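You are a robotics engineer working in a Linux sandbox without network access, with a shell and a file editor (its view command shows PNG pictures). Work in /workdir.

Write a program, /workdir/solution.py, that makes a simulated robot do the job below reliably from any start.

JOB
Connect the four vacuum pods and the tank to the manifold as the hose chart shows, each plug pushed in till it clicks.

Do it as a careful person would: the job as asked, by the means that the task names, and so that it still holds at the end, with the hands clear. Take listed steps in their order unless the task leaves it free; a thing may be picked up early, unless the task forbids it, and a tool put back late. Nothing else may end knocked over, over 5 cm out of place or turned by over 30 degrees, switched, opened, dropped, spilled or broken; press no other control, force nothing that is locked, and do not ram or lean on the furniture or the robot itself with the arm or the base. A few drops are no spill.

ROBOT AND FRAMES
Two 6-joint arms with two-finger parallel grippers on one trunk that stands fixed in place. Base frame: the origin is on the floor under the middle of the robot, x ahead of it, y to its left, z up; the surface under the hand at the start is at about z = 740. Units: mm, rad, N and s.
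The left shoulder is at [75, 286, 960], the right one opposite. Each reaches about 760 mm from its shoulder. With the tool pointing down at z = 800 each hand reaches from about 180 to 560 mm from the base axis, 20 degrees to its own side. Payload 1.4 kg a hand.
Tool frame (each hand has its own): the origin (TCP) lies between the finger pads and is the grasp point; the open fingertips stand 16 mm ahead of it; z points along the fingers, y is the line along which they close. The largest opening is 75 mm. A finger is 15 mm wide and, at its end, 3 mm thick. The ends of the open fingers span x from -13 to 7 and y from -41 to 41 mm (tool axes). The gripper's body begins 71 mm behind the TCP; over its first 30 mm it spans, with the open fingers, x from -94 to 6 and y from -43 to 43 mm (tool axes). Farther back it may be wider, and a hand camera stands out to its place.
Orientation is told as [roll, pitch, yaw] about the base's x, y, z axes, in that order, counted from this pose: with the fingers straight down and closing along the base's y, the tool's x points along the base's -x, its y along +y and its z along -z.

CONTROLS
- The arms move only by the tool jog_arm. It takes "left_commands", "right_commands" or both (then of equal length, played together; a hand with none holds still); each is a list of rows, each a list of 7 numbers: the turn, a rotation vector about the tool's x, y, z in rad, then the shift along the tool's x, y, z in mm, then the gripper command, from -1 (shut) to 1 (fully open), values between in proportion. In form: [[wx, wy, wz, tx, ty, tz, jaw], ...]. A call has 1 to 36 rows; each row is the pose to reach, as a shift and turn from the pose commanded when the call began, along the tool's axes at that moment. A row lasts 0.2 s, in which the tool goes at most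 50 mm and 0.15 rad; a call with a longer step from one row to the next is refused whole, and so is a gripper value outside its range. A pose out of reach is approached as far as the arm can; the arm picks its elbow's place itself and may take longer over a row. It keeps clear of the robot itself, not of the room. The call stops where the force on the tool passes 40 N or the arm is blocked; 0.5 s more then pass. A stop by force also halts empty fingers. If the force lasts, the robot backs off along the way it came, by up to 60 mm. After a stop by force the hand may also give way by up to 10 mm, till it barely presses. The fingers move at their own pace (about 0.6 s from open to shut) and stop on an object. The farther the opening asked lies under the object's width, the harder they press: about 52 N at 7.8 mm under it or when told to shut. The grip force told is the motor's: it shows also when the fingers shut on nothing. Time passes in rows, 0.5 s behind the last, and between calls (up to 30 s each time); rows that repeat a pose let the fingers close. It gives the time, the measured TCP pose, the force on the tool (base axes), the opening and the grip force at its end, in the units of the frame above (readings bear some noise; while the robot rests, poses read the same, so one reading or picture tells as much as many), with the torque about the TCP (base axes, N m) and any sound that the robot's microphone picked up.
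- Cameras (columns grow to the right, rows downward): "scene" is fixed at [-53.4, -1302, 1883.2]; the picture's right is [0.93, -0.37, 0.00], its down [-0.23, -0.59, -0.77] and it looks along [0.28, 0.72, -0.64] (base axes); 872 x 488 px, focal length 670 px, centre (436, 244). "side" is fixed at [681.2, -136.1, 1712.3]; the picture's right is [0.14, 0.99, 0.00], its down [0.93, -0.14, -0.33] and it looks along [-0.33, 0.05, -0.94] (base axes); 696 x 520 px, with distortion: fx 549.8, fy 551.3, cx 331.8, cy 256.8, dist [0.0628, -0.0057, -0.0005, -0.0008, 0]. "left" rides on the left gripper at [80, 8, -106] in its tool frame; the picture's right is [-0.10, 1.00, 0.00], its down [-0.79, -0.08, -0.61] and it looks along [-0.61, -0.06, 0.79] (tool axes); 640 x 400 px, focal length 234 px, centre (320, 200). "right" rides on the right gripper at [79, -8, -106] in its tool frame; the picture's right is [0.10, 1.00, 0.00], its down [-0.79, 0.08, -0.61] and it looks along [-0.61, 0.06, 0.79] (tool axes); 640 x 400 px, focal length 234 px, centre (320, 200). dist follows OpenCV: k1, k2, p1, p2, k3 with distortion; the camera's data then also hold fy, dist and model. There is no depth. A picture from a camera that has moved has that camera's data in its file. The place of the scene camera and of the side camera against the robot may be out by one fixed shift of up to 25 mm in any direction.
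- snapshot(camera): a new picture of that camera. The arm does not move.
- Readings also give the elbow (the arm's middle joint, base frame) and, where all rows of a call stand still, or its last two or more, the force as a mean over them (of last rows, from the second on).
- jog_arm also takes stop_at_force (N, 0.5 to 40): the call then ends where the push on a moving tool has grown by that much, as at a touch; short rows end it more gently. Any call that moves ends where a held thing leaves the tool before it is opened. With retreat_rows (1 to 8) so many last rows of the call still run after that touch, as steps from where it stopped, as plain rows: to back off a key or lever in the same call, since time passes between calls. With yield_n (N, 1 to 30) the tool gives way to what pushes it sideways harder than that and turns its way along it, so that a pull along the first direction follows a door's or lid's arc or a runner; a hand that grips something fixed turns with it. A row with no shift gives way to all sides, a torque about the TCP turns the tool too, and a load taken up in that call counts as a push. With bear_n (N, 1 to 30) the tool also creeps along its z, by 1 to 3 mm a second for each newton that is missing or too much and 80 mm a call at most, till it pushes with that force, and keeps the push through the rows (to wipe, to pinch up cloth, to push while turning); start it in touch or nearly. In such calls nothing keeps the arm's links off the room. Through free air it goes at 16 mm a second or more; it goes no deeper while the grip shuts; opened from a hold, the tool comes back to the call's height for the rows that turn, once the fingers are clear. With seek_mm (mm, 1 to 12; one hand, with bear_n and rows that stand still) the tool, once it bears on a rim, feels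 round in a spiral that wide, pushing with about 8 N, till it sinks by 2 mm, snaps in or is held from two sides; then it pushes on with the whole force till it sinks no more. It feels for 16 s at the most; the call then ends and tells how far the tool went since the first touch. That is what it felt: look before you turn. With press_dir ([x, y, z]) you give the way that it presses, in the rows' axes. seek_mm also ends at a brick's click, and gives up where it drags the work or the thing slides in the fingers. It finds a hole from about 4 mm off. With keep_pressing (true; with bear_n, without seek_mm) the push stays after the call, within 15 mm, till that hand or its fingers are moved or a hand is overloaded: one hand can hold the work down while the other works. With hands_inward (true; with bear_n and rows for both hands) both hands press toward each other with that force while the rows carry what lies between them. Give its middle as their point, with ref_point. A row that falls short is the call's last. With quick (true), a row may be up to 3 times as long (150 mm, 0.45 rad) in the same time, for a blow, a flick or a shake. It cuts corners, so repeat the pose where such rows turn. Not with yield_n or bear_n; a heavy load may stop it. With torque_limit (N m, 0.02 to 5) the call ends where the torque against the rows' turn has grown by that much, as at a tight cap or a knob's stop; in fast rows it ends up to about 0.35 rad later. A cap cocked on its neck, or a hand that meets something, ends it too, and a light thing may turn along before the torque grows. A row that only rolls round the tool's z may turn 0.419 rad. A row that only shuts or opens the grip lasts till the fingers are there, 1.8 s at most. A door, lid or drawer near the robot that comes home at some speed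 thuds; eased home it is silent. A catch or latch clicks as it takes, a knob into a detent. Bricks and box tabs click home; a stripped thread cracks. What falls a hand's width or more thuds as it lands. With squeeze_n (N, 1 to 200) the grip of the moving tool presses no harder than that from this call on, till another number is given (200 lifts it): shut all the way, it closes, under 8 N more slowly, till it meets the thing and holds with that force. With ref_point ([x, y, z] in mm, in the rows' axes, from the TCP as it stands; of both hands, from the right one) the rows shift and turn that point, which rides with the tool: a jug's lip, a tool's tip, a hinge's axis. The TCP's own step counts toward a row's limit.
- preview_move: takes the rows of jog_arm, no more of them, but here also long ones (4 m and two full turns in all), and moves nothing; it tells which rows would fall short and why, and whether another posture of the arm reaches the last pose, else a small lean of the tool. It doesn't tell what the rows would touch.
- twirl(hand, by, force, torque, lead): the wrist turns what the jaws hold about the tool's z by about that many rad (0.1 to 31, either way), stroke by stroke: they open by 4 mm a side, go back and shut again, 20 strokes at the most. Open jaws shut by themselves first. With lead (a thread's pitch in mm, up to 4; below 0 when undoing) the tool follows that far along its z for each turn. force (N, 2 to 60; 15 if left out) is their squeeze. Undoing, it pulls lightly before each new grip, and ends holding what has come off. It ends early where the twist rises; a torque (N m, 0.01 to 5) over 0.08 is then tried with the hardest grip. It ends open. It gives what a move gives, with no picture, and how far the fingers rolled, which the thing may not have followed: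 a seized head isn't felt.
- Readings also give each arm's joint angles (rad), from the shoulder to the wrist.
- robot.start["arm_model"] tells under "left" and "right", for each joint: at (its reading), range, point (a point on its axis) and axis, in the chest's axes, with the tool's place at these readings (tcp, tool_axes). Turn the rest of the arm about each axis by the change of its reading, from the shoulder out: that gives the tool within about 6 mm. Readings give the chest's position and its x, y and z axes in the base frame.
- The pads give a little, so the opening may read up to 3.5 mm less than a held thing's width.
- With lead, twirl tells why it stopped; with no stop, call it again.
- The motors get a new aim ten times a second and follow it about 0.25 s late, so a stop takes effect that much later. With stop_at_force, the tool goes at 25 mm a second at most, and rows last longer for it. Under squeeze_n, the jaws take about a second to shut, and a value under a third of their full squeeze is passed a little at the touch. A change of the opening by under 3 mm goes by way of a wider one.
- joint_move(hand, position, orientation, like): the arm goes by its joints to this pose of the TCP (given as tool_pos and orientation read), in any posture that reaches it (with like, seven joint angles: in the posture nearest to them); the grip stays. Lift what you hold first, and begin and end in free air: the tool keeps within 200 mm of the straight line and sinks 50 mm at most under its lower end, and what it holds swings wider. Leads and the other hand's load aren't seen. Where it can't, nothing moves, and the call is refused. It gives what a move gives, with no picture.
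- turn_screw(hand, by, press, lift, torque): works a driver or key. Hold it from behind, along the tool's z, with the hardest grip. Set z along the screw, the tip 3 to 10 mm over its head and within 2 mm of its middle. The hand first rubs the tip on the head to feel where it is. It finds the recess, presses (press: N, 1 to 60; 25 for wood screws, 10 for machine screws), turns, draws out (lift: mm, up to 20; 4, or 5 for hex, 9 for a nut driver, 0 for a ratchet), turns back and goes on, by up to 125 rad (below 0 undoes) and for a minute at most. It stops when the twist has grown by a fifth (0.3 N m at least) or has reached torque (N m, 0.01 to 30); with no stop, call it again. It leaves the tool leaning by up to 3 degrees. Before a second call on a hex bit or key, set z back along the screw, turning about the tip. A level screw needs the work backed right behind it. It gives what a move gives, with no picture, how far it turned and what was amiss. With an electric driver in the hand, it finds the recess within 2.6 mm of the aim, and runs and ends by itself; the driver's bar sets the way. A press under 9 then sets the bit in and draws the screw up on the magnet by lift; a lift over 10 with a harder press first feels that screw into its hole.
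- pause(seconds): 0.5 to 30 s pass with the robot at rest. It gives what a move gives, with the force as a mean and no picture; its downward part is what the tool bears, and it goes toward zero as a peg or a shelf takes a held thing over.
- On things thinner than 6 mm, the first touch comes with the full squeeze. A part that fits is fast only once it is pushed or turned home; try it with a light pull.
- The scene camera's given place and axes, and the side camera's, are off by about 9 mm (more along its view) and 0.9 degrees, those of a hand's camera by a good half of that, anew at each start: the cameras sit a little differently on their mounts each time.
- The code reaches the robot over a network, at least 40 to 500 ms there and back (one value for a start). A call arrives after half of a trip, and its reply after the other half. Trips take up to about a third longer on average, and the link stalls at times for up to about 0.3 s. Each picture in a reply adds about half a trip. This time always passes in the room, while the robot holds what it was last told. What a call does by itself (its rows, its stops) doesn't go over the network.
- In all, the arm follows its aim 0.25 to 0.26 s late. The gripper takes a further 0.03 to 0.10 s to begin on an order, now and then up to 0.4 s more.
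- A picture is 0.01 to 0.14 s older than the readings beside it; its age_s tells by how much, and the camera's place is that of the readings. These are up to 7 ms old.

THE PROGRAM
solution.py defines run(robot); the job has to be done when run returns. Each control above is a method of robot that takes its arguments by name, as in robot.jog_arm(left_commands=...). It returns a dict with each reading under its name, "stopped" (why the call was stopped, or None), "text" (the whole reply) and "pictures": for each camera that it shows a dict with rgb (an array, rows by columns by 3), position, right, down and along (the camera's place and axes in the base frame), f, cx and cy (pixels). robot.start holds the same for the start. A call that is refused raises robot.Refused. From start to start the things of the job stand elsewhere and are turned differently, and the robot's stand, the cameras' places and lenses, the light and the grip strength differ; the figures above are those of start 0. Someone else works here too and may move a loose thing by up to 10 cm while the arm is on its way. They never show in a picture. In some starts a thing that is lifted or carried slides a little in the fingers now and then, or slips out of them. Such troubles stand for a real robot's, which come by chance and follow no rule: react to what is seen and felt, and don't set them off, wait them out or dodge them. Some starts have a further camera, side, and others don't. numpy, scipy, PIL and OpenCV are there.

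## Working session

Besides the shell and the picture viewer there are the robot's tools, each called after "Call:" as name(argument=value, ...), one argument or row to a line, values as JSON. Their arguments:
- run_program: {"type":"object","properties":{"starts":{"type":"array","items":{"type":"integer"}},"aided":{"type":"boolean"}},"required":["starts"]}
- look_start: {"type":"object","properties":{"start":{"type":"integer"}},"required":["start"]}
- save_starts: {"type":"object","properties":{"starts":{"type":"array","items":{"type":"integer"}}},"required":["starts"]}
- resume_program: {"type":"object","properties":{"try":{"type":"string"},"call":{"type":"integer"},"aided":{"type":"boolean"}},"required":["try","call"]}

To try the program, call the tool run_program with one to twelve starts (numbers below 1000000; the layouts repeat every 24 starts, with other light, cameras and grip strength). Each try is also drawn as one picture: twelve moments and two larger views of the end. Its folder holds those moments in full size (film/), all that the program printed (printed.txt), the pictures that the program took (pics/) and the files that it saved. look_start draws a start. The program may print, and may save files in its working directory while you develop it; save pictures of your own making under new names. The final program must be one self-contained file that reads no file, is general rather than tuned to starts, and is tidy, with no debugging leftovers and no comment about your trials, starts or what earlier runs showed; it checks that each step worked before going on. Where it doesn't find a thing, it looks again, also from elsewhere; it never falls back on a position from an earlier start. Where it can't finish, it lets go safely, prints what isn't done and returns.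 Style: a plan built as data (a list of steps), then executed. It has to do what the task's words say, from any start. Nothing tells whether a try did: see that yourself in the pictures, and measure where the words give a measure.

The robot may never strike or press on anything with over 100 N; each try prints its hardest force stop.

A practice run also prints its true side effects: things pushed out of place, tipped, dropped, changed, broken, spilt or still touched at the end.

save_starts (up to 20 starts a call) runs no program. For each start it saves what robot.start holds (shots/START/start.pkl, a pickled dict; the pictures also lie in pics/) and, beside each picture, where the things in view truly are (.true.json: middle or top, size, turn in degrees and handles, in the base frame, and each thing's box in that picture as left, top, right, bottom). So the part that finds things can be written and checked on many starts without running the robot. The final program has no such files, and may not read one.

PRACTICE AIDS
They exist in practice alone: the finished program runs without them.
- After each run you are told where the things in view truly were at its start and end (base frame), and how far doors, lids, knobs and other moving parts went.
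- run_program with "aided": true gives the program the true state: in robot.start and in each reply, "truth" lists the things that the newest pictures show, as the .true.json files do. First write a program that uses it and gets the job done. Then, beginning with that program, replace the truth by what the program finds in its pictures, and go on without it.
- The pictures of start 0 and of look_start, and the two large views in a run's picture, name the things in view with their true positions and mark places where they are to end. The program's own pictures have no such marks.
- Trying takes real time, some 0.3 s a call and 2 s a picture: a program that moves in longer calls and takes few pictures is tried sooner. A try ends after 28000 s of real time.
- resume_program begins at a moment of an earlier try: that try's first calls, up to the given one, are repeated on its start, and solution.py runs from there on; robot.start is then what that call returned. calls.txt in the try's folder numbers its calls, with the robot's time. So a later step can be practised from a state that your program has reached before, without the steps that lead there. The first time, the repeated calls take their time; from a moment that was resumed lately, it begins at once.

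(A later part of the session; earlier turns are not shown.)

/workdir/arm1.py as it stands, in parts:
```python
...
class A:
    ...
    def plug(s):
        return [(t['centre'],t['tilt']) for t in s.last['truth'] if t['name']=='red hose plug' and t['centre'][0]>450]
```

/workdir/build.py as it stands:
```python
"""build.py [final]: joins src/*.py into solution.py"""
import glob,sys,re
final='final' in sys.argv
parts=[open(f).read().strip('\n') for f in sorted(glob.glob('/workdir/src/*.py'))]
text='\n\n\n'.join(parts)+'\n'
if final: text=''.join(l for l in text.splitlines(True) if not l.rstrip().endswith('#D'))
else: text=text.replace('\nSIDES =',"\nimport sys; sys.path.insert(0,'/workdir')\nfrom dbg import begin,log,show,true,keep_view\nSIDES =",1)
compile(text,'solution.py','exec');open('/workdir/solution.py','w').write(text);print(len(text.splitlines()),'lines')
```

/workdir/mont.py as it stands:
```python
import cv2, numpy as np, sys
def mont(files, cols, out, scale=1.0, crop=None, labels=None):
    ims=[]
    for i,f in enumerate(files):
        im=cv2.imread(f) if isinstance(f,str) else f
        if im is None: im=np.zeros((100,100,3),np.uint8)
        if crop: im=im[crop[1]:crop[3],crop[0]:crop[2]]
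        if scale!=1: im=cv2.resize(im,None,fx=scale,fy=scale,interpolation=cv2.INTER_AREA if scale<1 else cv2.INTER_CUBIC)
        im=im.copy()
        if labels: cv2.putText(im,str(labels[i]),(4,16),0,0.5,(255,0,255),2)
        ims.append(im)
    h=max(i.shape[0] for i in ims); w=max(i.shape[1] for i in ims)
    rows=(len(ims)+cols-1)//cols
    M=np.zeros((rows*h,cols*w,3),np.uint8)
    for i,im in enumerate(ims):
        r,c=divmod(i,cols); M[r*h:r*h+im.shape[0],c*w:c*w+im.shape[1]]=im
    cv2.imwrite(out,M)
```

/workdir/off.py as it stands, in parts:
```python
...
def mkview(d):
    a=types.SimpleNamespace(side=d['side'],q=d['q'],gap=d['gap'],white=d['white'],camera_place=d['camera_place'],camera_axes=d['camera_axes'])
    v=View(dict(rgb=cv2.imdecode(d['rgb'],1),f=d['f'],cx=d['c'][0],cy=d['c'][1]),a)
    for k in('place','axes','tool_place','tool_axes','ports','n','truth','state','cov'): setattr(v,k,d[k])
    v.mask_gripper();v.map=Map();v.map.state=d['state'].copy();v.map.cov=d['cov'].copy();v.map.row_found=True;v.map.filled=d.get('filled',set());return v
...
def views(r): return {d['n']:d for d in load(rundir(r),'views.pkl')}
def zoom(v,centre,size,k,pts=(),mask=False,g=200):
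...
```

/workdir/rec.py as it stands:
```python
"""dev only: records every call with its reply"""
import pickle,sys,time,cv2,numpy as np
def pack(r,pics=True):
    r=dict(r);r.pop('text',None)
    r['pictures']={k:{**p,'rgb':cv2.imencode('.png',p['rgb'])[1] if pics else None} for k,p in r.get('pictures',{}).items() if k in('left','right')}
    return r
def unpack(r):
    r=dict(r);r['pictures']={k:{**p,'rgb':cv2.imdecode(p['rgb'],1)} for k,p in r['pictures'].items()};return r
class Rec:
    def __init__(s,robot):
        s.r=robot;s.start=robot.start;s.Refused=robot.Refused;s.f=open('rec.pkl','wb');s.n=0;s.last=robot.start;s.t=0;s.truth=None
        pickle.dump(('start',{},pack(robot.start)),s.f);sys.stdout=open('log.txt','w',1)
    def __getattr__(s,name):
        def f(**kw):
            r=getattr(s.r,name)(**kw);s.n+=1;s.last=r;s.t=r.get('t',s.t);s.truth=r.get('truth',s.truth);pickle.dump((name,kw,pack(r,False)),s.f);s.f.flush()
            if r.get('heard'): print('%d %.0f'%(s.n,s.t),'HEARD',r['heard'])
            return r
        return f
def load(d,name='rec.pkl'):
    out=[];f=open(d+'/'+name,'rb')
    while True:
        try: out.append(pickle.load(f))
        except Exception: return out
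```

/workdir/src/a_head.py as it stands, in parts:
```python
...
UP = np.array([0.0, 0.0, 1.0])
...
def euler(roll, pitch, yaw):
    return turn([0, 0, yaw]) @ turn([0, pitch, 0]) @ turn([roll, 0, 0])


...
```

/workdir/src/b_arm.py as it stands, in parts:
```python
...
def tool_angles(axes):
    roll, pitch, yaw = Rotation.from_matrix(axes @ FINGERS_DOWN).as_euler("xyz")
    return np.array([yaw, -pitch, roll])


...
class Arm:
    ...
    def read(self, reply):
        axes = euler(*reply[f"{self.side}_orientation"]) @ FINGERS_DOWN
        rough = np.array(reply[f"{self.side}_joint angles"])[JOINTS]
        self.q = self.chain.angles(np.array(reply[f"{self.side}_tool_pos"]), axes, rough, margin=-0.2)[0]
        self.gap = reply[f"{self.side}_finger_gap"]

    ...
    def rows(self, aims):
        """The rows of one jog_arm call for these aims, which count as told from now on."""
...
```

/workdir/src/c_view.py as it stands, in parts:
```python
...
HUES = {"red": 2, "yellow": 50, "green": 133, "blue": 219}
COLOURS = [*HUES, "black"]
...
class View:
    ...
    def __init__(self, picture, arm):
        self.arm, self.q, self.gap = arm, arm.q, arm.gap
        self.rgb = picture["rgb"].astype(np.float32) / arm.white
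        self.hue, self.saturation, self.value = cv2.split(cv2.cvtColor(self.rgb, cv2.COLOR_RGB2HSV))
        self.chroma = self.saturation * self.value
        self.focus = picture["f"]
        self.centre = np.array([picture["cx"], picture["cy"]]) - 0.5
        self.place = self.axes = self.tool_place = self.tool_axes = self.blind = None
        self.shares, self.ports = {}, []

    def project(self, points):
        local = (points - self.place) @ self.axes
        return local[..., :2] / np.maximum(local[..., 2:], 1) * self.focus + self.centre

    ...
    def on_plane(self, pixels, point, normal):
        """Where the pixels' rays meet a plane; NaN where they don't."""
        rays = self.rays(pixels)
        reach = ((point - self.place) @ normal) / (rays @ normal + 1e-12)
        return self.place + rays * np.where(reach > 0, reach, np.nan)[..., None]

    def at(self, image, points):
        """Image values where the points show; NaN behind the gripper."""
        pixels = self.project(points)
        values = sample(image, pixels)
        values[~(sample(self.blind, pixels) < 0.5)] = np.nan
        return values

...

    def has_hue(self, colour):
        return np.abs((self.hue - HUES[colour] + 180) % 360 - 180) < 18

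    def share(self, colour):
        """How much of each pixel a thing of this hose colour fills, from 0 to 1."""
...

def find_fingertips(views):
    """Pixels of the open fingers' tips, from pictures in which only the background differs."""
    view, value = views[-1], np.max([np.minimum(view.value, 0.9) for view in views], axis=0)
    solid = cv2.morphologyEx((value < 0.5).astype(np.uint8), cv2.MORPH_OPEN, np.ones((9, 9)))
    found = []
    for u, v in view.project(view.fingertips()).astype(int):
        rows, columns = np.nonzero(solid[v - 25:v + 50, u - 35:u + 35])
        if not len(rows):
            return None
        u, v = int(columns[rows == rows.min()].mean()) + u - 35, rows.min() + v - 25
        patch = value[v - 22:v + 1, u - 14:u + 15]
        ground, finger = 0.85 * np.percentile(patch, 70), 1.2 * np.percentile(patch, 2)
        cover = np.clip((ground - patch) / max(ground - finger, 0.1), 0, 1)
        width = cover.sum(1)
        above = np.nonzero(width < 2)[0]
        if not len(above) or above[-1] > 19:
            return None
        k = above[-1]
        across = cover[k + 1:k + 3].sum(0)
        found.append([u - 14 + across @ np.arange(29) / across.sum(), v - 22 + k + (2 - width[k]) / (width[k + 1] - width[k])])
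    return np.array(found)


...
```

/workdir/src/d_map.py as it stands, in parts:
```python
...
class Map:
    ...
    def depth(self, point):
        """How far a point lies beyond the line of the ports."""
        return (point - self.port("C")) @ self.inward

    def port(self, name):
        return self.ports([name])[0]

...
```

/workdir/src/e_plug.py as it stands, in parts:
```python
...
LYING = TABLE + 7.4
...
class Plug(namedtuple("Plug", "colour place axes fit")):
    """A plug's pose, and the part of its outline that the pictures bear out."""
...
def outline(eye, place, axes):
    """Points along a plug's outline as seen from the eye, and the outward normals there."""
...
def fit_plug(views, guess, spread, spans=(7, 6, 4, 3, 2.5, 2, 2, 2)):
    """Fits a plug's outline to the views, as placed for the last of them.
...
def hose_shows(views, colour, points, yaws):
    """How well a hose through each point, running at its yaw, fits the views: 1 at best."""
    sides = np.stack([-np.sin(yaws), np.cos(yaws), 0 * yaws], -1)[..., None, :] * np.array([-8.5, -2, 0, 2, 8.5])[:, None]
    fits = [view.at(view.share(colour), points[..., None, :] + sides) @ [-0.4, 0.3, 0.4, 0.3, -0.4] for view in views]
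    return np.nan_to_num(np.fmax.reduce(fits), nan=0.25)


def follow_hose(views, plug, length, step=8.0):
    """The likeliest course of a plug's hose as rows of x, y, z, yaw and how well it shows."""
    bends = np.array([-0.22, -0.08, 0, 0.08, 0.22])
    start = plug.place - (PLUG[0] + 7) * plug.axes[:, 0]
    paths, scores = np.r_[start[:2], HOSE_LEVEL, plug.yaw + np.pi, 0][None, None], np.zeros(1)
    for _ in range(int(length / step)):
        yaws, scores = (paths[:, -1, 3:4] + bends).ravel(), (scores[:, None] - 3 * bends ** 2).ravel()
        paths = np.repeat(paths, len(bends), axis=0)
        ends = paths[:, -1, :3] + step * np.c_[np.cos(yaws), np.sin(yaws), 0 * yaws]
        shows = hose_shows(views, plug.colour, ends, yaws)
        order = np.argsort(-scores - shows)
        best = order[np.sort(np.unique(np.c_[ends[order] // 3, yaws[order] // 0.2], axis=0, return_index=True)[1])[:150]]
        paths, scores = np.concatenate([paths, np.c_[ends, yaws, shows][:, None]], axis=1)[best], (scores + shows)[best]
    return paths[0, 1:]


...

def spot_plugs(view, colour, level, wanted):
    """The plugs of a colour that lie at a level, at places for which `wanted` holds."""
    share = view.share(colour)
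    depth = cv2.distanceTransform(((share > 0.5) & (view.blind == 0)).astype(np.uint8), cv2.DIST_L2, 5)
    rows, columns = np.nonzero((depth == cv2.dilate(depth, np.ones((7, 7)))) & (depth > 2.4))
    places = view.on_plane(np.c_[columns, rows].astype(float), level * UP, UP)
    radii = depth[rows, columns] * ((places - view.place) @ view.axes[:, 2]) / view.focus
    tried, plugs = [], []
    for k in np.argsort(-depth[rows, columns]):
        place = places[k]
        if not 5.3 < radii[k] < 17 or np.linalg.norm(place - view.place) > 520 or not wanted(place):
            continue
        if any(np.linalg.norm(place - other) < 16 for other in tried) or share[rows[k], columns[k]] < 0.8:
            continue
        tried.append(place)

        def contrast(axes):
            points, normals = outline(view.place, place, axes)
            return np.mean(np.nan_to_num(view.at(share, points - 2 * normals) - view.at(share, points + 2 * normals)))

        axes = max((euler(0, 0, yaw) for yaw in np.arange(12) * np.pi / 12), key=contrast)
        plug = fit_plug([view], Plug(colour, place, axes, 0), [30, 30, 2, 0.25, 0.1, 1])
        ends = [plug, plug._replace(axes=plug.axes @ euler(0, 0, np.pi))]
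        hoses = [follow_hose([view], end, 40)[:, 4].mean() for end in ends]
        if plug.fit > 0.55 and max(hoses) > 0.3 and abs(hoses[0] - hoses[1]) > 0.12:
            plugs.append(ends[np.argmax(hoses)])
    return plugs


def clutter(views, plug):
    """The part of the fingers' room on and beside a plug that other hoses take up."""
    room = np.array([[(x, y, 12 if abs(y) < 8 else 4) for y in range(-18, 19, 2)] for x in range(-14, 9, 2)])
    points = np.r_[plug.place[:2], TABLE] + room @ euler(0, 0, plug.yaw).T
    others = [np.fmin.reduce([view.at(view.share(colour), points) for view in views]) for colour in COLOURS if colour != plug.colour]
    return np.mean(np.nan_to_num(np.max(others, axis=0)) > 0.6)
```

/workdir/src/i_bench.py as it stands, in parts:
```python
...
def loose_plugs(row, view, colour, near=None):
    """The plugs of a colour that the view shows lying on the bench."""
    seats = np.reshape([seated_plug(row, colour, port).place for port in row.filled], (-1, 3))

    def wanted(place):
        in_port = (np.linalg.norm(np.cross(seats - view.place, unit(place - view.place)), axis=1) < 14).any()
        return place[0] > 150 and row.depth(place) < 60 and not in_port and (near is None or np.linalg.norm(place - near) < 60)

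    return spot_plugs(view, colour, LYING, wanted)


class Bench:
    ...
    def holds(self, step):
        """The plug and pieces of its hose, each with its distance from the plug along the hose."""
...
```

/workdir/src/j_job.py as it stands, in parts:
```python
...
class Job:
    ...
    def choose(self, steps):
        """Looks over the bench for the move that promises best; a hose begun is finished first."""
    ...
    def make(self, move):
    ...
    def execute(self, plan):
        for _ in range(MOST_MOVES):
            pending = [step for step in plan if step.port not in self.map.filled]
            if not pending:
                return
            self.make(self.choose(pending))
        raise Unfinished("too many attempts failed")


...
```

```bash
cd /workdir && cat > t10.py <<'E'
from off import *
import off
def bench(runs,zmin=930,draw=True):
  miss=[];false=[];n=0;err=[]
  for r in runs:
    for k,d in views(r).items():
        if d['tool_place'][2]<zmin or abs(tool_angles(d['tool_axes'])[1])>.3 or not d['truth']: continue
        v=mkview(d);m=v.map;x,y=m.state[36:38];row=(min((420,470,520),key=lambda k:abs(k-x)),min((-75,-25,25,75),key=lambda k:abs(k-y+x*m.yaw)))
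        tomap=lambda c:m.port('C')+euler(0,0,m.yaw)@(np.array(c)-[*row,771])
        for c in COLOURS:
            T=[tomap(t['centre']) for t in v.truth if t['name']==c+' hose plug'];P=loose_plugs(m,v,c)
            for t in T:
                if not 742<t[2]<756 or np.linalg.norm(t-v.place)>480: continue
                if not np.isfinite(v.at(v.value,t+np.array([[[a,b,0] for a in(-15,15) for b in(-30,30)]]))).all(): continue
                n+=1;e=[np.linalg.norm((p.place-t)[:2]) for p in P]
                if min(e,default=99)>20: miss.append((v,t,f'{r[-2:]}:{k} {c} {np.linalg.norm(t-v.place):.0f}'))
                else: err.append(min(e))
            false+=[(v,p.place,f'F {r[-2:]}:{k} {c} {p.fit:.2f}') for p in P if all(np.linalg.norm((p.place-t)[:2])>25 for t in T) and (len(T)==2 or c=='black')]
  print('n',n,'miss',len(miss),'false',len(false),'err',np.percentile(err,[50,90,100]))
  L=miss[::max(1,len(miss)//16)][:16]+false[::max(1,len(false)//8)][:8]
  if L: mont([zoom(v,v.project(t),(50,40),4) for v,t,_ in L],6,'v/a.png',labels=[l for _,_,l in L])
  return miss,false
if __name__=='__main__': bench(sys.argv[1:])
E
python t10.py 015_start0 015_start3 015_start6
```

```text
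n 136 miss 39 false 17 err [2.92 6.60 8.52]
```

View /workdir/v/a.png

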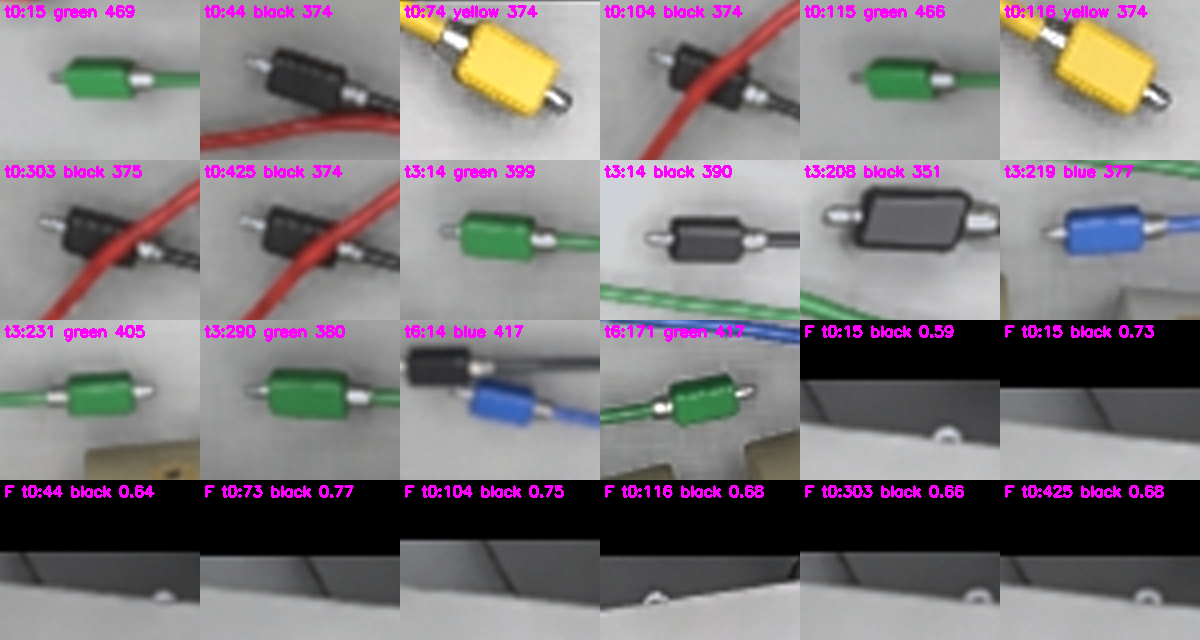

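```bash
cd /workdir && cat > t11.py <<'E'
from t10 import *
miss,false=bench(sys.argv[1:])
for v,t,l in miss[::2]:
    c=l.split()[1];share=v.share(c);depth=cv2.distanceTransform(((share>0.5)&(v.blind==0)).astype(np.uint8),cv2.DIST_L2,5)
    u,w=v.project(t).round().astype(int);d=depth[w-4:w+5,u-4:u+5].max();rad=d*((t-v.place)@v.axes[:,2])/v.focus
    def contrast(axes):
        points,normals=outline(v.place,t,axes);return np.mean(np.nan_to_num(v.at(share,points-2*normals)-v.at(share,points+2*normals)))
    axes=max((euler(0,0,y) for y in np.arange(12)*np.pi/12),key=contrast);p=fit_plug([v],Plug(c,t,axes,0),[30,30,2,.25,.1,1])
    h=[follow_hose([v],e,40)[:,4].mean() for e in(p,p._replace(axes=p.axes@euler(0,0,np.pi)))]
    print(l,'depth %.1f rad %.1f share %.2f fit %.2f'%(d,rad,share[w,u],p.fit),np.round(h,2),v.rgb[w,u],v.saturation[w,u].round(2))
E
python t11.py 015_start0 015_start3 015_start6
```

```text
n 136 miss 39 false 17 err [2.92 6.60 8.52]
t0:15 green 469 depth 4.4 rad 7.6 share 0.99 fit 0.74 [0.00 0.00] [0.31 0.76 0.42] 0.59
t0:44 black 374 depth 7.2 rad 10.4 share 1.00 fit 0.73 [0.00 0.53] [0.23 0.23 0.24] 0.02
t0:74 yellow 374 depth 8.4 rad 10.3 share 0.83 fit 1.00 [0.25 0.00] [1.29 1.15 0.54] 0.58
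t0:104 black 374 depth 3.2 rad 4.7 share 0.00 fit 0.60 [0.00 0.86] [0.79 0.28 0.26] 0.67
t0:115 green 466 depth 5.0 rad 8.5 share 0.97 fit 0.77 [0.00 0.00] [0.27 0.67 0.36] 0.6
t0:116 yellow 374 depth 8.4 rad 10.3 share 0.88 fit 1.00 [0.25 0.00] [1.27 1.10 0.52] 0.59
t0:303 black 375 depth 5.0 rad 7.3 share 0.00 fit 0.63 [0.00 0.82] [0.28 0.17 0.17] 0.4
t0:425 black 374 depth 5.2 rad 7.6 share 1.00 fit 0.61 [0.00 0.82] [0.27 0.21 0.21] 0.21
t3:14 green 399 depth 5.0 rad 7.8 share 0.97 fit 0.97 [0.00 0.00] [0.31 0.72 0.40] 0.57
t3:14 black 390 depth 4.0 rad 6.2 share 0.90 fit 0.95 [0.00 0.69] [0.37 0.38 0.39] 0.04
t3:208 black 351 depth 6.0 rad 6.9 share 0.72 fit 0.18 [ 0.10 -0.00] [0.45 0.45 0.46] 0.03
t3:219 blue 377 depth 5.2 rad 7.8 share 0.97 fit 1.00 [0.00 0.04] [0.35 0.57 1.00] 0.65
t3:231 green 405 depth 5.0 rad 8.4 share 0.99 fit 1.00 [0.00 0.00] [0.30 0.69 0.38] 0.56
t3:290 green 380 depth 6.0 rad 8.8 share 0.99 fit 1.00 [0.00 0.00] [0.26 0.62 0.35] 0.57
t6:14 blue 417 depth 5.0 rad 8.8 share 0.93 fit 1.00 [0.00 0.00] [0.35 0.55 0.96] 0.64
t6:171 green 417 depth 5.0 rad 8.5 share 0.96 fit 1.00 [0.00 0.00] [0.27 0.66 0.36] 0.6
t6:234 blue 415 depth 5.0 rad 8.7 share 0.99 fit 1.00 [0.00 0.00] [0.30 0.51 0.95] 0.69
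t6:275 black 413 depth 3.0 rad 5.2 share 0.00 fit 0.55 [0.00 0.66] [0.52 0.22 0.22] 0.58
t6:286 black 468 depth 5.8 rad 8.8 share 1.00 fit 0.49 [0.00 0.64] [0.32 0.31 0.32] 0.06
t6:310 black 414 depth 1.4 rad 2.4 share 0.00 fit 0.58 [0.00 0.67] [0.96 0.34 0.32] 0.67
```

```bash
cd /workdir && python - <<'E'
p='src/c_view.py';s=open(p).read()
old=s[s.index("    def has_hue("):s.index("def find_fingertips(")]
new='''    def ink(self, colour):
        """How strongly each pixel has this hose colour: 0 on the bench, about 0.4 on a plug."""
        if colour not in self.inks:
            if colour == "black":
                wide = cv2.copyMakeBorder(cv2.blur(self.value, (5, 5)), *[30] * 4, cv2.BORDER_REPLICATE)
                ground = cv2.morphologyEx(wide, cv2.MORPH_CLOSE, np.ones((55, 55)))[30:-30, 30:-30]
                shade = self.value / np.clip(ground, 0.1, 1.1)
                self.inks[colour] = 0.6 * np.clip(1 - shade, 0, 1) * (self.chroma < 0.1) * (ground > 0.5)
            else:
                self.inks[colour] = self.chroma * (np.abs((self.hue - HUES[colour] + 180) % 360 - 180) < 18)
        return self.inks[colour]

    def share(self, colour):
        """How much of each pixel a thing of this hose colour fills, from 0 to 1."""
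        if colour not in self.shares:
            ink = self.ink(colour)
            if colour == "black":
                self.shares[colour] = np.clip(4 * ink - 0.36, 0, 1)
            else:
                full = cv2.dilate(ink * (self.saturation > (0.42 if colour == "green" else 0.52)), np.ones((5, 5)))
                self.shares[colour] = np.clip(ink / np.maximum(full, 0.01), 0, 1) * (full > 0.12)
        return self.shares[colour]


'''
s=s.replace(old,new).replace("self.shares, self.ports = {}, []","self.inks, self.shares, self.ports = {}, {}, []")
open(p,'w').write(s)
p='src/e_plug.py';s=open(p).read()
old=s[s.index("    fits = [view.at("):s.index("def follow_hose(")]
new='''    ridges = [view.at(view.ink(colour), points[..., None, :] + sides) @ [-0.5, 0.3, 0.4, 0.3, -0.5] for view in views]
    ridge = np.maximum(np.nan_to_num(np.fmax.reduce(ridges), nan=0.03), 0)
    return ridge / (ridge + 0.08)


'''
s=s.replace(old,new).replace(" or share[rows[k], columns[k]] < 0.8","")
open(p,'w').write(s)
E
python t11.py 015_start0 015_start3 015_start6
```

```text
n 136 miss 10 false 13 err [2.79 5.77 8.52]
t0:74 yellow 374 depth 8.4 rad 10.3 share 0.83 fit 1.00 [0.27 0.00] [1.29 1.15 0.54] 0.58
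t0:105 yellow 375 depth 8.4 rad 10.3 share 0.88 fit 1.00 [0.27 0.00] [1.19 1.03 0.48] 0.59
t0:116 yellow 374 depth 8.4 rad 10.3 share 0.88 fit 1.00 [0.27 0.01] [1.27 1.10 0.52] 0.59
t0:425 black 374 depth 5.6 rad 8.1 share 1.00 fit 0.61 [0.01 0.75] [0.27 0.21 0.21] 0.21
t6:286 black 468 depth 6.0 rad 9.1 share 1.00 fit 0.27 [0.05 0.10] [0.32 0.31 0.32] 0.06
```

View /workdir/v/a.png

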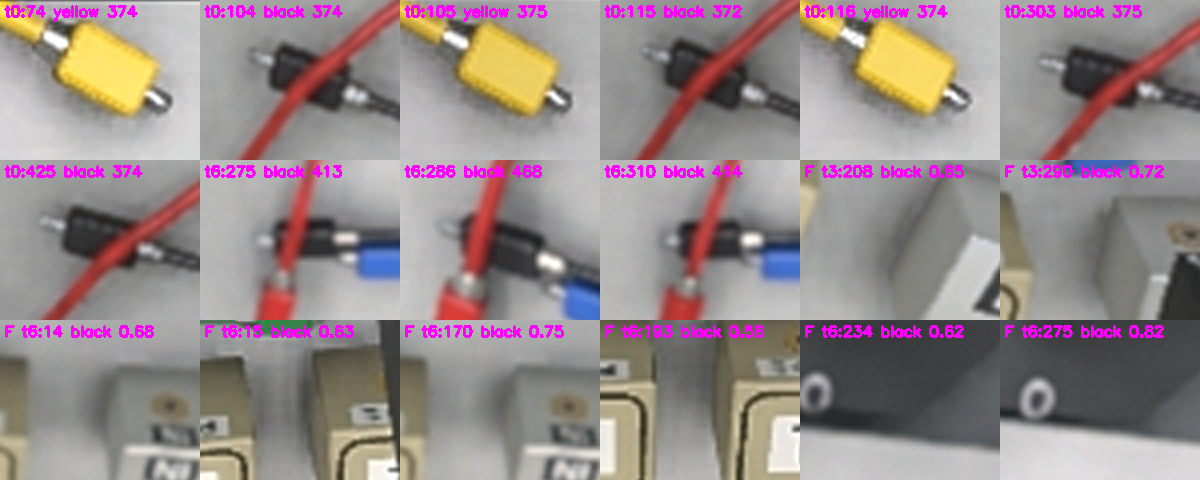

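```bash
cd /workdir && python - <<'E'
p='src/e_plug.py';s=open(p).read()
old=s[s.index("def spot_plugs("):s.index("def clutter(")]
new='''def edge_steps(view, colour, place, axes):
    """By how much the colour falls off across the outline of a plug lying so, point by point."""
    points, normals = outline(view.place, place, axes)
    return np.nan_to_num(view.at(view.ink(colour), points - 2.5 * normals) - view.at(view.ink(colour), points + 2.5 * normals))


def spot_plugs(view, colour, wanted):
    """The plugs of a colour that lie on the bench, at places for which `wanted` holds."""
    solid = (view.share(colour) > 0.5) & (view.blind == 0)
    crossing = np.max([view.ink(other) for other in HUES if other != colour], axis=0) > 0.1
    solid = solid | crossing & cv2.morphologyEx(solid.astype(np.uint8), cv2.MORPH_CLOSE, np.ones((9, 9)))
    depth = cv2.distanceTransform(solid, cv2.DIST_L2, 5)
    rows, columns = np.nonzero((depth == cv2.dilate(depth, np.ones((7, 7)))) & (depth > 2.4))
    places = view.on_plane(np.c_[columns, rows].astype(float), LYING * UP, UP)
    radii = depth[rows, columns] * ((places - view.place) @ view.axes[:, 2]) / view.focus
    tried, plugs = [], []
    for k in np.argsort(-depth[rows, columns]):
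        place = places[k]
        if not 5.3 < radii[k] < 17 or np.linalg.norm(place - view.place) > 520 or not wanted(place):
            continue
        if any(np.linalg.norm(place - other) < 16 for other in tried):
            continue
        tried.append(place)
        axes = max((euler(0, 0, yaw) for yaw in np.arange(12) * np.pi / 12), key=lambda axes: edge_steps(view, colour, place, axes).mean())
        plug = fit_plug([view], Plug(colour, place, axes, 0), [30, 30, 2, 0.25, 0.1, 1])
        if plug.fit < 0.5 or np.percentile(edge_steps(view, colour, plug.place, plug.axes), 45) < 0.14:
            continue
        ends = [plug, plug._replace(axes=plug.axes @ euler(0, 0, np.pi))]
        hoses = [follow_hose([view], end, 40)[:, 4].mean() for end in ends]
        if max(hoses) > 0.25 and abs(hoses[0] - hoses[1]) > 0.12:
            plugs.append(ends[np.argmax(hoses)])
    return plugs


'''
s=s.replace(old,new);open(p,'w').write(s)
p='src/i_bench.py';s=open(p).read();s=s.replace("spot_plugs(view, colour, LYING, wanted)","spot_plugs(view, colour, wanted)");open(p,'w').write(s)
E
python t11.py 015_start0 015_start3 015_start6; python t9.py 2>&1 | sed 's/array//g; s/np.float64//g; s/\.00//g' | grep -v "^015" | cut -c1-150 | head -22; python build.py
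```

```text
n 136 miss 6 false 3 err [2.79 5.74 8.52]
t0:104 black 374 depth 3.6 rad 5.2 share 0.00 fit 0.60 [0.05 0.75] [0.79 0.28 0.26] 0.67
t0:425 black 374 depth 5.6 rad 8.1 share 1.00 fit 0.61 [0.01 0.75] [0.27 0.21 0.21] 0.21
t6:286 black 468 depth 6.0 rad 9.1 share 1.00 fit 0.27 [0.05 0.10] [0.32 0.31 0.32] 0.06
  red A (([318,  63]), 115) (0.0, 'right') | (4.0, 'Plug', ([318,  63]), 'right', (0.15, False), ([424,  20]), 29) 0.0 0.2
  red POD 3 (([ 390, -450]), -87) (2.0, 'right') | (4.5, 'Plug', ([ 390, -450]), 'right', (0.15, False), ([ 398, -355]), -29) 0.0 0.2
  yellow POD 1 (([230, 187]), 95) None | (4.7, 'Piece', ([235, 143]), 'right', (0.5, False), ([368, 212]), 66) 0.0 0.8
  yellow B (([ 276, -333]), -86) (3.0, 'right') | (5.8, 'Plug', ([ 276, -333]), 'right', (0.15, False), ([ 426, -145]), -29) 0.0 0.2
  green C (([473, 102]), 82) (4.9, 'right') | (5.1, 'Plug', ([473, 102]), 'left', (0.15, False), ([394, -10]), 29) 0.0 0.2
  green POD 4 (([ 431, -416]), -81) (0.0, 'right') | (4.0, 'Plug', ([ 431, -416]), 'right', (0.15, False), ([ 363, -366]), -29) 0.0 0.2
  blue POD 2 (([355, 231]), 100) (2.7, 'left') | (4.2, 'Plug', ([355, 231]), 'right', (0.5, False), ([357, 144]), 29) 0.0 0.5
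  blue D (([ 480, -273]), -63) (4.4, 'right') | (4.1, 'Plug', ([ 480, -273]), 'right', (0.5, False), ([ 361, -206]), -29) 0.0 0.2
  black IN (([457, 263]), 74) None | (10.8, 'Plug', ([457, 263]), 'left', (0.15, False), ([394, -10]), 29) 0.1 0.2
  black TANK (([ 321, -236]), -89) (2.1, 'right') | (4.0, 'Plug', ([ 321, -236]), 'right', (0.15, False), ([ 365, -466]), -29) 0.0 0.2
  red A (([401, 114]), 50) (3.5, 'left') | (4.9, 'Plug', ([401, 114]), 'left', (0.15, False), ([393, 109]), 52) 0.0 0.2
  red POD 3 (([ 425, -303]), -28) (2.7, 'right') | (4.7, 'Piece', ([ 386, -282]), 'right', (0.15, False), ([ 362, -300]), -43) 0.0 0.2
  yellow B (([411, -82]), -35) (0.0, 'right') | (4.0, 'Plug', ([411, -82]), 'right', (0.15, False), ([394, -26]), -29) 0.0 0.2
  green C (([473,  98]), 80) (3.6, 'right') | (4.0, 'Plug', ([473,  98]), 'left', (0.15, False), ([394,  19]), 29) 0.0 0.2
  green POD 4 (([ 431, -423]), -82) (0.0, 'right') | (4.0, 'Plug', ([ 431, -423]), 'right', (0.15, False), ([ 398, -366]), -29) 0.0 0.2
  blue POD 2 (([399, 211]), 53) (2.3, 'left') | (5.6, 'Plug', ([399, 211]), 'left', (0.15, False), ([422, 174]), 29) 0.0 0.3
  blue D (([ 476, -271]), -66) (5.6, 'right') | (4.0, 'Plug', ([ 476, -271]), 'right', (0.15, False), ([ 396, -236]), -29) 0.0 0.2
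  black IN (([376, 280]), 91) None | (8.8, 'Piece', ([377, 204]), 'right', (0.5, False), ([ 338, -210]), 53) 0.2 1.2
  black TANK None None | (4.7, 'Piece', ([ 325, -192]), 'right', (0.15, False), ([ 363, -440]), -43) 0.0 0.4
  red A (([355, 135]), 90) (3.2, 'right') | (5.0, 'Piece', ([354,  74]), 'right', (0.15, False), ([355,  28]), 48) 0.0 0.2
  red POD 3 (([ 351, -394]), -91) (1.6, 'right') | (4.0, 'Plug', ([ 351, -394]), 'right', (0.15, False), ([ 400, -310]), -29) 0.0 0.2
  yellow POD 1 (([251, 252]), 90) (3.4, 'left') | (4.0, 'Plug', ([251, 252]), 'left', (0.15, False), ([433, 295]), 29) 0.1 0.2
1298 lines
```

```bash
cd /workdir && python - <<'E'
p='src/j_job.py';s=open(p).read()
s=s.replace("""            self.make(self.choose(pending))
""","""            if self.body.robot.t > 330: break  #D
            self.make(self.choose(pending))
""");open(p,'w').write(s)
E
python build.py
```

```text
1299 lines
```

Call:
run_program(
  starts=[0,1,2,3,4,5],
  aided=true,
)

```text
start 0: the program ran to its end; ended at 354 s after 306 calls; force stops 4, the hardest at 40 N; side effects: none; picture: runs/018_start0/film.png
truly, at the start (base frame, mm): red hose middle [384.0, -190.0, 746.0]; red hose plug middle [330.0, 63.0, 748.0], turned -66.0 degrees; red hose plug middle [397.0, -451.0, 747.0], turned 107.0 degrees; yellow hose middle [265.0, -76.0, 744.0]; yellow hose plug middle [246.0, 185.0, 747.0], turned 17.0 degrees; yellow hose plug middle [285.0, -337.0, 747.0], turned 152.0 degrees; green hose middle [449.0, -162.0, 746.0]; green hose plug middle [486.0, 97.0, 747.0], turned 95.0 degrees; green hose plug middle [439.0, -422.0, 747.0], turned 82.0 degrees; blue hose middle [414.0, -31.0, 744.0]; blue hose plug middle [370.0, 227.0,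 747.0], turned 100.0 degrees; blue hose plug middle [489.0, -280.0, 747.0], turned 139.0 degrees; black hose middle [387.0, 11.0, 746.0]; black hose plug middle [474.0, 256.0, 747.0], turned 45.0 degrees; black hose plug middle [330.0, -241.0, 747.0], turned 156.0 degrees; hose chart middle [765.0, -195.0, 873.0], turned -85.0 degrees
truly, at the end (base frame, mm): red hose middle [332.0, -168.0, 746.0]; red hose plug middle [424.0, 75.0, 748.0], turned -120.0 degrees; red hose plug middle [300.0, -424.0, 747.0], turned 110.0 degrees; yellow hose middle [265.0, -76.0, 744.0]; yellow hose plug middle [246.0, 185.0, 747.0], turned 56.0 degrees; yellow hose plug middle [284.0, -337.0, 747.0], turned 94.0 degrees; green hose middle [373.0, -212.0, 745.0]; green hose plug middle [450.0, 24.0, 748.0], turned -125.0 degrees; green hose plug middle [419.0, -457.0, 747.0], turned 123.0 degrees; blue hose middle [414.0, -31.0, 744.0]; blue hose plug middle [370.0, 227.0, 747.0], turned 92.0 degrees; blue hose plug middle [489.0, -280.0, 747.0], turned 137.0 degrees; black hose middle [381.0, 12.0, 746.0]; black hose plug middle [474.0, 257.0, 747.0], turned 63.0 degrees; black hose plug middle [293.0, -234.0, 747.0], turned 144.0 degrees

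start 1: the program ran to its end; ended at 425 s after 323 calls; force stops 1, the hardest at 40 N; side effects: none; picture: runs/018_start1/film.png
truly, at the start (base frame, mm): red hose middle [320.0, 62.0, 747.0]; red hose plug middle [379.0, 317.0, 747.0], turned 80.0 degrees; red hose plug middle [263.0, -194.0, 747.0], turned -96.0 degrees; yellow hose middle [235.0, -84.0, 744.0]; yellow hose plug middle [206.0, 176.0, 747.0], turned 34.0 degrees; yellow hose plug middle [264.0, -345.0, 747.0], turned 155.0 degrees; green hose middle [366.0, -62.0, 744.0]; green hose plug middle [372.0, 199.0, 747.0], turned 100.0 degrees; green hose plug middle [363.0, -324.0, 747.0], turned 71.0 degrees; blue hose middle [333.0, -34.0, 744.0]; blue hose plug middle [315.0, 227.0, 747.0], turned 73.0 degrees; blue hose plug middle [320.0, -294.0, 747.0], turned 120.0 degrees; black hose middle [277.0, 89.0, 745.0]; black hose plug middle [279.0, 345.0, 747.0], turned 168.0 degrees; black hose plug middle [351.0, -158.0, 751.0], turned 22.0 degrees; hose chart middle [632.0, -49.0, 873.0], turned -78.0 degrees
truly, at the end (base frame, mm): red hose middle [293.0, 61.0, 746.0]; red hose plug middle [377.0, 308.0, 748.0], turned 71.0 degrees; red hose plug middle [233.0, -193.0, 747.0], turned -1.0 degrees; yellow hose middle [216.0, -84.0, 744.0]; yellow hose plug middle [206.0, 177.0, 747.0], turned 33.0 degrees; yellow hose plug middle [205.0, -344.0, 747.0], turned 103.0 degrees; green hose middle [255.0, -128.0, 748.0]; green hose plug middle [366.0, 103.0, 747.0], turned -64.0 degrees; green hose plug middle [218.0, -382.0, 747.0], turned -88.0 degrees; blue hose middle [292.0, 13.0, 745.0]; blue hose plug middle [361.0, 243.0, 754.0], turned 121.0 degrees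; blue hose plug middle [344.0, -235.0, 747.0], turned 53.0 degrees; black hose middle [280.0, -122.0, 761.0]; black hose plug middle [225.0, 68.0, 747.0], turned 22.0 degrees; black hose plug middle [407.0, -115.0, 772.0], turned 91.0 degrees

start 2: the program ran to its end; ended at 371 s after 264 calls; force stops 1, the hardest at 40 N; side effects: none; picture: runs/018_start2/film.png
truly, at the start (base frame, mm): red hose middle [382.0, 19.0, 744.0]; red hose plug middle [384.0, 281.0, 747.0], turned 92.0 degrees; red hose plug middle [380.0, -243.0, 747.0], turned 84.0 degrees; yellow hose middle [301.0, -34.0, 744.0]; yellow hose plug middle [268.0, 226.0, 747.0], turned -4.0 degrees; yellow hose plug middle [333.0, -293.0, 747.0], turned 116.0 degrees; green hose middle [454.0, 45.0, 746.0]; green hose plug middle [443.0, 306.0, 747.0], turned 108.0 degrees; green hose plug middle [452.0, -217.0, 747.0], turned 77.0 degrees; blue hose middle [434.0, 123.0, 744.0]; blue hose plug middle [412.0, 383.0, 747.0], turned 59.0 degrees; blue hose plug middle [484.0, -133.0, 747.0], turned 68.0 degrees; black hose middle [329.0, 87.0, 744.0]; black hose plug middle [325.0, 349.0, 747.0], turned 103.0 degrees; black hose plug middle [345.0, -174.0, 747.0], turned 92.0 degrees
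truly, at the end (base frame, mm): red hose middle [359.0, 19.0, 750.0]; red hose plug middle [403.0, 241.0, 748.0], turned -120.0 degrees; red hose plug middle [505.0, -119.0, 771.0], turned -170.0 degrees; yellow hose middle [298.0, -34.0, 744.0]; yellow hose plug middle [268.0, 226.0, 747.0], turned 61.0 degrees; yellow hose plug middle [333.0, -293.0, 747.0], turned 96.0 degrees; green hose middle [413.0, 61.0, 746.0]; green hose plug middle [387.0, 321.0, 747.0], turned 73.0 degrees; green hose plug middle [451.0, -197.0, 747.0], turned -70.0 degrees; blue hose middle [400.0, 127.0, 746.0]; blue hose plug middle [428.0, 374.0, 749.0], turned -115.0 degrees; blue hose plug middle [491.0, -106.0, 747.0], turned 176.0 degrees; black hose middle [305.0, 85.0, 744.0]; black hose plug middle [325.0, 343.0, 747.0], turned 114.0 degrees; black hose plug middle [342.0, -172.0, 747.0], turned 107.0 degrees

start 3: the program ran to its end; ended at 341 s after 238 calls; force stops 2, the hardest at 40 N; side effects: none; picture: runs/018_start3/film.png
truly, at the start (base frame, mm): red hose middle [305.0, -66.0, 744.0]; red hose plug middle [292.0, 196.0, 747.0], turned 98.0 degrees; red hose plug middle [318.0, -327.0, 747.0], turned 85.0 degrees; yellow hose middle [242.0, -136.0, 744.0]; yellow hose plug middle [184.0, 120.0, 747.0], turned 26.0 degrees; yellow hose plug middle [299.0, -391.0, 747.0], turned 160.0 degrees; green hose middle [378.0, -47.0, 744.0]; green hose plug middle [393.0, 214.0, 747.0], turned 90.0 degrees; green hose plug middle [368.0, -309.0, 747.0], turned 97.0 degrees; blue hose middle [361.0, 156.0, 745.0]; blue hose plug middle [338.0, 417.0, 747.0], turned 103.0 degrees; blue hose plug middle [396.0, -103.0, 748.0], turned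 -78.0 degrees; black hose middle [323.0, 152.0, 744.0]; black hose plug middle [302.0, 413.0, 747.0], turned 134.0 degrees; black hose plug middle [343.0, -109.0, 747.0], turned 65.0 degrees; hose chart middle [647.0, 43.0, 873.0], turned -85.0 degrees
truly, at the end (base frame, mm): red hose middle [250.0, -67.0, 744.0]; red hose plug middle [331.0, 170.0, 748.0], turned -124.0 degrees; red hose plug middle [282.0, -315.0, 747.0], turned 118.0 degrees; yellow hose middle [220.0, -143.0, 744.0]; yellow hose plug middle [178.0, 113.0, 747.0], turned 53.0 degrees; yellow hose plug middle [299.0, -392.0, 747.0], turned 152.0 degrees; green hose middle [300.0, -102.0, 746.0]; green hose plug middle [402.0, 130.0, 747.0], turned -117.0 degrees; green hose plug middle [310.0, -350.0, 747.0], turned -144.0 degrees; blue hose middle [342.0, 127.0, 748.0]; blue hose plug middle [397.0, 381.0, 747.0], turned 116.0 degrees; blue hose plug middle [329.0, -129.0, 749.0], turned -76.0 degrees; black hose middle [312.0, 157.0, 744.0]; black hose plug middle [302.0, 418.0, 747.0], turned 98.0 degrees; black hose plug middle [308.0, -105.0, 747.0], turned 117.0 degrees

start 4: the program ran to its end; ended at 398 s after 302 calls; force stops 0; side effects: none; picture: runs/018_start4/film.png
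truly, at the start (base frame, mm): red hose middle [395.0, -195.0, 744.0]; red hose plug middle [395.0, 67.0, 747.0], turned 88.0 degrees; red hose plug middle [392.0, -456.0, 747.0], turned 85.0 degrees; yellow hose middle [237.0, -223.0, 744.0]; yellow hose plug middle [250.0, 38.0, 747.0], turned 10.0 degrees; yellow hose plug middle [225.0, -484.0, 747.0], turned 145.0 degrees; green hose middle [427.0, -72.0, 744.0]; green hose plug middle [426.0, 190.0, 747.0], turned 127.0 degrees; green hose plug middle [428.0, -333.0, 747.0], turned 63.0 degrees; blue hose middle [359.0, -73.0, 744.0]; blue hose plug middle [362.0, 188.0, 747.0], turned 94.0 degrees; blue hose plug middle [329.0, -332.0, 747.0], turned 83.0 degrees; black hose middle [274.0, 2.0, 744.0]; black hose plug middle [256.0, 263.0, 747.0], turned 132.0 degrees; black hose plug middle [292.0, -259.0, 747.0], turned 66.0 degrees; hose chart middle [701.0, -158.0, 873.0], turned -80.0 degrees
truly, at the end (base frame, mm): red hose middle [305.0, -115.0, 753.0]; red hose plug middle [456.0, 15.0, 772.0], turned 10.0 degrees; red hose plug middle [370.0, -313.0, 749.0], turned -41.0 degrees; yellow hose middle [236.0, -223.0, 744.0]; yellow hose plug middle [250.0, 38.0, 747.0], turned 63.0 degrees; yellow hose plug middle [225.0, -484.0, 747.0], turned 92.0 degrees; green hose middle [427.0, -72.0, 744.0]; green hose plug middle [426.0, 190.0, 747.0], turned 107.0 degrees; green hose plug middle [428.0, -333.0, 747.0], turned 78.0 degrees; blue hose middle [359.0, -73.0, 744.0]; blue hose plug middle [362.0, 188.0, 747.0], turned 95.0 degrees; blue hose plug middle [329.0, -332.0, 748.0], turned 88.0 degrees; black hose middle [270.0, 2.0, 744.0]; black hose plug middle [256.0, 263.0, 747.0], turned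 107.0 degrees; black hose plug middle [261.0, -259.0, 747.0], turned 65.0 degrees

start 5: the program ran to its end; ended at 353 s after 316 calls; force stops 0; side effects: none; picture: runs/018_start5/film.png
truly, at the start (base frame, mm): red hose middle [396.0, -44.0, 747.0]; red hose plug middle [379.0, 216.0, 749.0], turned -169.0 degrees; red hose plug middle [384.0, -305.0, 748.0], turned -8.0 degrees; yellow hose middle [440.0, -182.0, 745.0]; yellow hose plug middle [493.0, 75.0, 748.0], turned -103.0 degrees; yellow hose plug middle [383.0, -437.0, 747.0], turned 73.0 degrees; green hose middle [475.0, -49.0, 744.0]; green hose plug middle [478.0, 212.0, 747.0], turned 99.0 degrees; green hose plug middle [472.0, -311.0, 747.0], turned 64.0 degrees; blue hose middle [405.0, 99.0, 744.0]; blue hose plug middle [382.0, 359.0, 747.0], turned 76.0 degrees; blue hose plug middle [426.0, -162.0, 747.0], turned 98.0 degrees; black hose middle [383.0, 113.0, 746.0]; black hose plug middle [432.0, 370.0, 747.0], turned -60.0 degrees; black hose plug middle [340.0, -145.0, 747.0], turned 148.0 degrees
truly, at the end (base frame, mm): red hose middle [345.0, -49.0, 753.0]; red hose plug middle [408.0, 136.0, 754.0], turned 122.0 degrees; red hose plug middle [507.0, -170.0, 772.0], turned 90.0 degrees; yellow hose middle [412.0, -184.0, 744.0]; yellow hose plug middle [437.0, 76.0, 748.0], turned -95.0 degrees; yellow hose plug middle [383.0, -444.0, 747.0], turned 105.0 degrees; green hose middle [444.0, -33.0, 744.0]; green hose plug middle [408.0, 226.0, 748.0], turned 90.0 degrees; green hose plug middle [475.0, -292.0, 747.0], turned 55.0 degrees; blue hose middle [374.0, 89.0, 745.0]; blue hose plug middle [437.0, 334.0, 748.0], turned -120.0 degrees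; blue hose plug middle [402.0, -165.0, 747.0], turned 148.0 degrees; black hose middle [376.0, 114.0, 746.0]; black hose plug middle [433.0, 369.0, 747.0], turned 69.0 degrees; black hose plug middle [338.0, -145.0, 747.0], turned -158.0 degrees
```

```bash
cd /workdir; cut -c1-150 runs/018_start0/log.txt | head -75
```

```text
9 9 survey [510.9 -68.7   0.0] [17, 24]
12 13 chart [('ybrygbkrgk', 8), ('bygybrkrgk', 1)]
15 23 seen red (318 62 115 0.89) (391 -449 -87 0.69); yellow (230 186 96 1.00) (277 -333 -86 0.98); green (473 101 82 0.94) (432 -414 -79 0.70); blue 
15 23 moves [('B', 3.0, ''), ('POD 2', 2.8, ''), ('D', 4.4, ''), ('TANK', 2.1, ''), ('C', 3.0, ''), ('POD 4', 0.0, ''), ('POD 3', 2.0, ''), ('A', 0.0,
15 23 MOVE green POD 4 right Plug green [ 432.0 -414.3  747.3] yaw -79.4 pitch -1.3 fit 0.70 
17 29 high green [ 434.0 -418.8  747.0] yaw -85.1 pitch -1.1 fit 0.78 (0.6108652381980153, 0, 0, False)
19 31 low green [ 433.8 -422.5  749.5] yaw -83.2 pitch -24.5 fit 0.89 0.09 TRUE 439 -422 747 t90
21 34 down [-0.5 -0.6 -0.5]
22 35 gap 14.30
24 39 aside ['D', 'IN', 'POD 3', 'POD 4', 'TANK'] [ 514.3 -364.0  771.0] green [ 3.5 -0.0  9.4] yaw -180.0 pitch 59.7 fit 0.89 -> green [1.0 1.7 8.2] 
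26 41 slit False 5 [ 514.4 -364.0  771.0] green [-1.6  0.2  4.4] yaw 180.0 pitch 48.4 fit 0.10 REL -47 -5 2 t97
27 43 near 18 [ 1.9 -0.6  2.1] REL -21 -1 -4 t98
28 44 near 5 [ 0.6  0.3 -0.9] REL -9 0 -7 t98
29 45 near -4 [-0.4 -1.4  0.8] REL -1 -1 -6 t97
30 46 push 4 [ 5.3 -0.8  1.5]  REL 0 -1 -6 t97
31 47 push 10 [ 7.2 -0.7  2.8]  REL 0 -1 -6 t97
32 48 push 16 [ 8.8 -0.1  3.8]  REL 0 -1 -6 t97
33 49 push 20 [10.2 -0.6  5.2]  REL 0 -1 -6 t97
34 50 push 23 [11.0 -0.1  5.9]  REL 0 -2 -5 t97
35 51 STOPPED stopped in row 1 (right hand): the arm was blocked; the commanded pose is now the measured one [array([ 493.1, -365.1,  777.8,    0.0,  
35 51 push 26 [ 5.6 -0.6  2.0]  REL -1 -2 -6 t97
38 53 slit True 6 [ 514.2 -364.2  771.0] green [-7.3  0.2  0.4] yaw 180.0 pitch 48.2 fit 0.11 REL -46 -3 -10 t98
39 55 near 18 [ 1.0 -0.4  2.8] REL -23 -2 -10 t98
39 55 resync right [ 3.9  1.6 -2.0 40.7 15.9  9.9]
42 58 near 5 [-0.4  0.8 -0.4] REL -12 -1 -15 t97
43 60 near -4 [1.4 0.0 2.1] REL -1 -2 -11 t98
44 60 push 4 [6.7 0.7 3.1]  REL 0 -2 -11 t98
45 61 push 10 [8.5 0.8 4.6]  REL 0 -2 -11 t98
46 62 push 16 [10.2  1.5  6.1]  REL 0 -2 -11 t98
47 63 push 20 [11.3  1.4  7.0]  REL 0 -2 -11 t98
48 64 push 23 [12.3  1.3  7.6]  REL 0 -2 -11 t98
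49 65 STOPPED stopped in row 1 (right hand): the arm was blocked; the commanded pose is now the measured one [array([ 493.0, -363.8,  772.1,    0.0,  
49 65 push 26 [7.2 1.0 3.2]  REL -1 -1 -11 t98
52 68 slit True 6 [ 514.1 -364.3  771.0] green [-7.7  0.1  2.1] yaw 180.0 pitch 46.7 fit 0.10 REL -46 -4 -15 t98
53 70 near 18 [0.0 0.2 2.1] REL -26 -2 -9 t98
54 70 near 5 [0.2 0.4 0.7] REL -13 -2 -10 t98
55 72 near -4 [-0.2 -0.7 -0.2] REL -4 -2 -11 t98
56 72 push 4 [ 8.1 -1.2  2.4]  REL 0 -3 -9 t98
57 73 push 10 [10.0 -0.8  4.2]  REL 0 -3 -9 t98
58 74 push 16 [11.7 -1.0  6.3]  REL 0 -3 -8 t98
59 75 push 20 [12.9 -0.5  7.3]  REL 0 -3 -8 t98
60 76 push 23 [13.9 -0.3  8.0]  REL 0 -3 -8 t98
61 77 STOPPED stopped in row 1 (right hand): the arm was blocked; the commanded pose is now the measured one [array([ 493.3, -365.3,  775.3,    0.0,  
61 77 push 26 [ 9.1 -0.5  4.0]  REL -1 -3 -9 t98
64 80 slit True 6 [ 514.1 -364.3  771.0] green [-7.7  0.2  2.0] yaw 180.0 pitch 46.4 fit 0.10 REL -48 -4 -15 t98
65 82 near 18 [ 1.5 -0.4  3.3] REL -25 -2 -12 t98
67 84 near 5 [-0.8  0.1 -0.0] REL -14 -1 -16 t97
68 85 near -4 [ 0.8 -0.4  1.4] REL -3 -2 -14 t98
69 86 push 4 [8.7 0.1 4.0]  REL 0 -2 -12 t98
70 87 push 10 [10.2  0.5  5.2]  REL 0 -2 -12 t98
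71 88 push 16 [12.1  0.8  6.7]  REL 0 -2 -12 t98
72 88 push 20 [13.0  0.7  7.8]  REL 0 -2 -12 t98
73 89 push 23 [14.2  0.9  8.3]  REL 0 -2 -12 t98
74 90 STOPPED stopped in row 1 (right hand): the arm was blocked; the commanded pose is now the measured one [array([ 493.3, -364.5,  771.6,    0.0,  
74 90 push 26 [9.0 0.4 4.5]  REL -1 -2 -12 t98
77 93 slit True 6 [ 514.1 -364.3  771.0] green [-11.5   0.4  -1.2] yaw 180.0 pitch 46.0 fit 0.09 REL -49 -3 -16 t98
78 95 near 18 [ 0.7 -0.9  1.5] REL -26 -1 -16 t98
79 96 near 5 [-0.3 -0.0 -0.6] REL -14 0 -19 t98
80 97 near -4 [-0.8  1.0  0.9] REL -5 1 -17 t98
81 98 push 4 [8.5 0.9 4.3]  REL 0 1 -14 t99
82 99 push 10 [10.3  1.4  5.7]  REL 0 1 -14 t99
83 100 push 16 [12.2  1.9  7.2]  REL 0 1 -14 t99
84 101 push 20 [13.5  2.0  8.4]  REL 0 1 -14 t99
85 102 push 23 [14.2  1.5  8.6]  REL 0 1 -14 t99
86 102 push 26 [15.4  1.6  9.6]  REL 0 1 -14 t99
87 104 push 29 [9.8 1.6 5.3]  REL 0 1 -14 t98
88 105 push 32 [10.5  1.7  5.7]  REL 0 1 -14 t98
89 107 resync right [   0.3   31.4  -29.0 -103.6  -15.8   -4.3]
90 108 MISS [('right', array([ 462.6, -363.1,  764.1,    0.0,    0.7,    0.0]), array([-29.4,   3.8,  -8.7]))]
90 108 resync right [  -1.4   50.2  -31.1 -222.6  -43.1  -13.3]
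91 110 MISS [('right', array([ 441.6, -369.3,  762.1,    0.0,    0.7,    0.0]), array([-12.8,   6.7,  -3.9]))]
91 110 resync right [ -3.3  64.3 -46.6 -96.0 -26.9 -17.7]
92 111 MISS [('right', array([ 441.6, -369.3,  762.1,    0.0,    0.7,    0.0]), array([-10.7,   5.6,  -5.1]))]
92 111 resync right [ -4.6  60.8 -55.1 -97.3   0.6 -19.9]
94 112 slit False 5 [ 513.8 -364.4  771.0] green [-13.3  -2.0  -2.6] yaw 180.0 pitch 33.5 fit 0.07 REL -58 3 -24 t90
```

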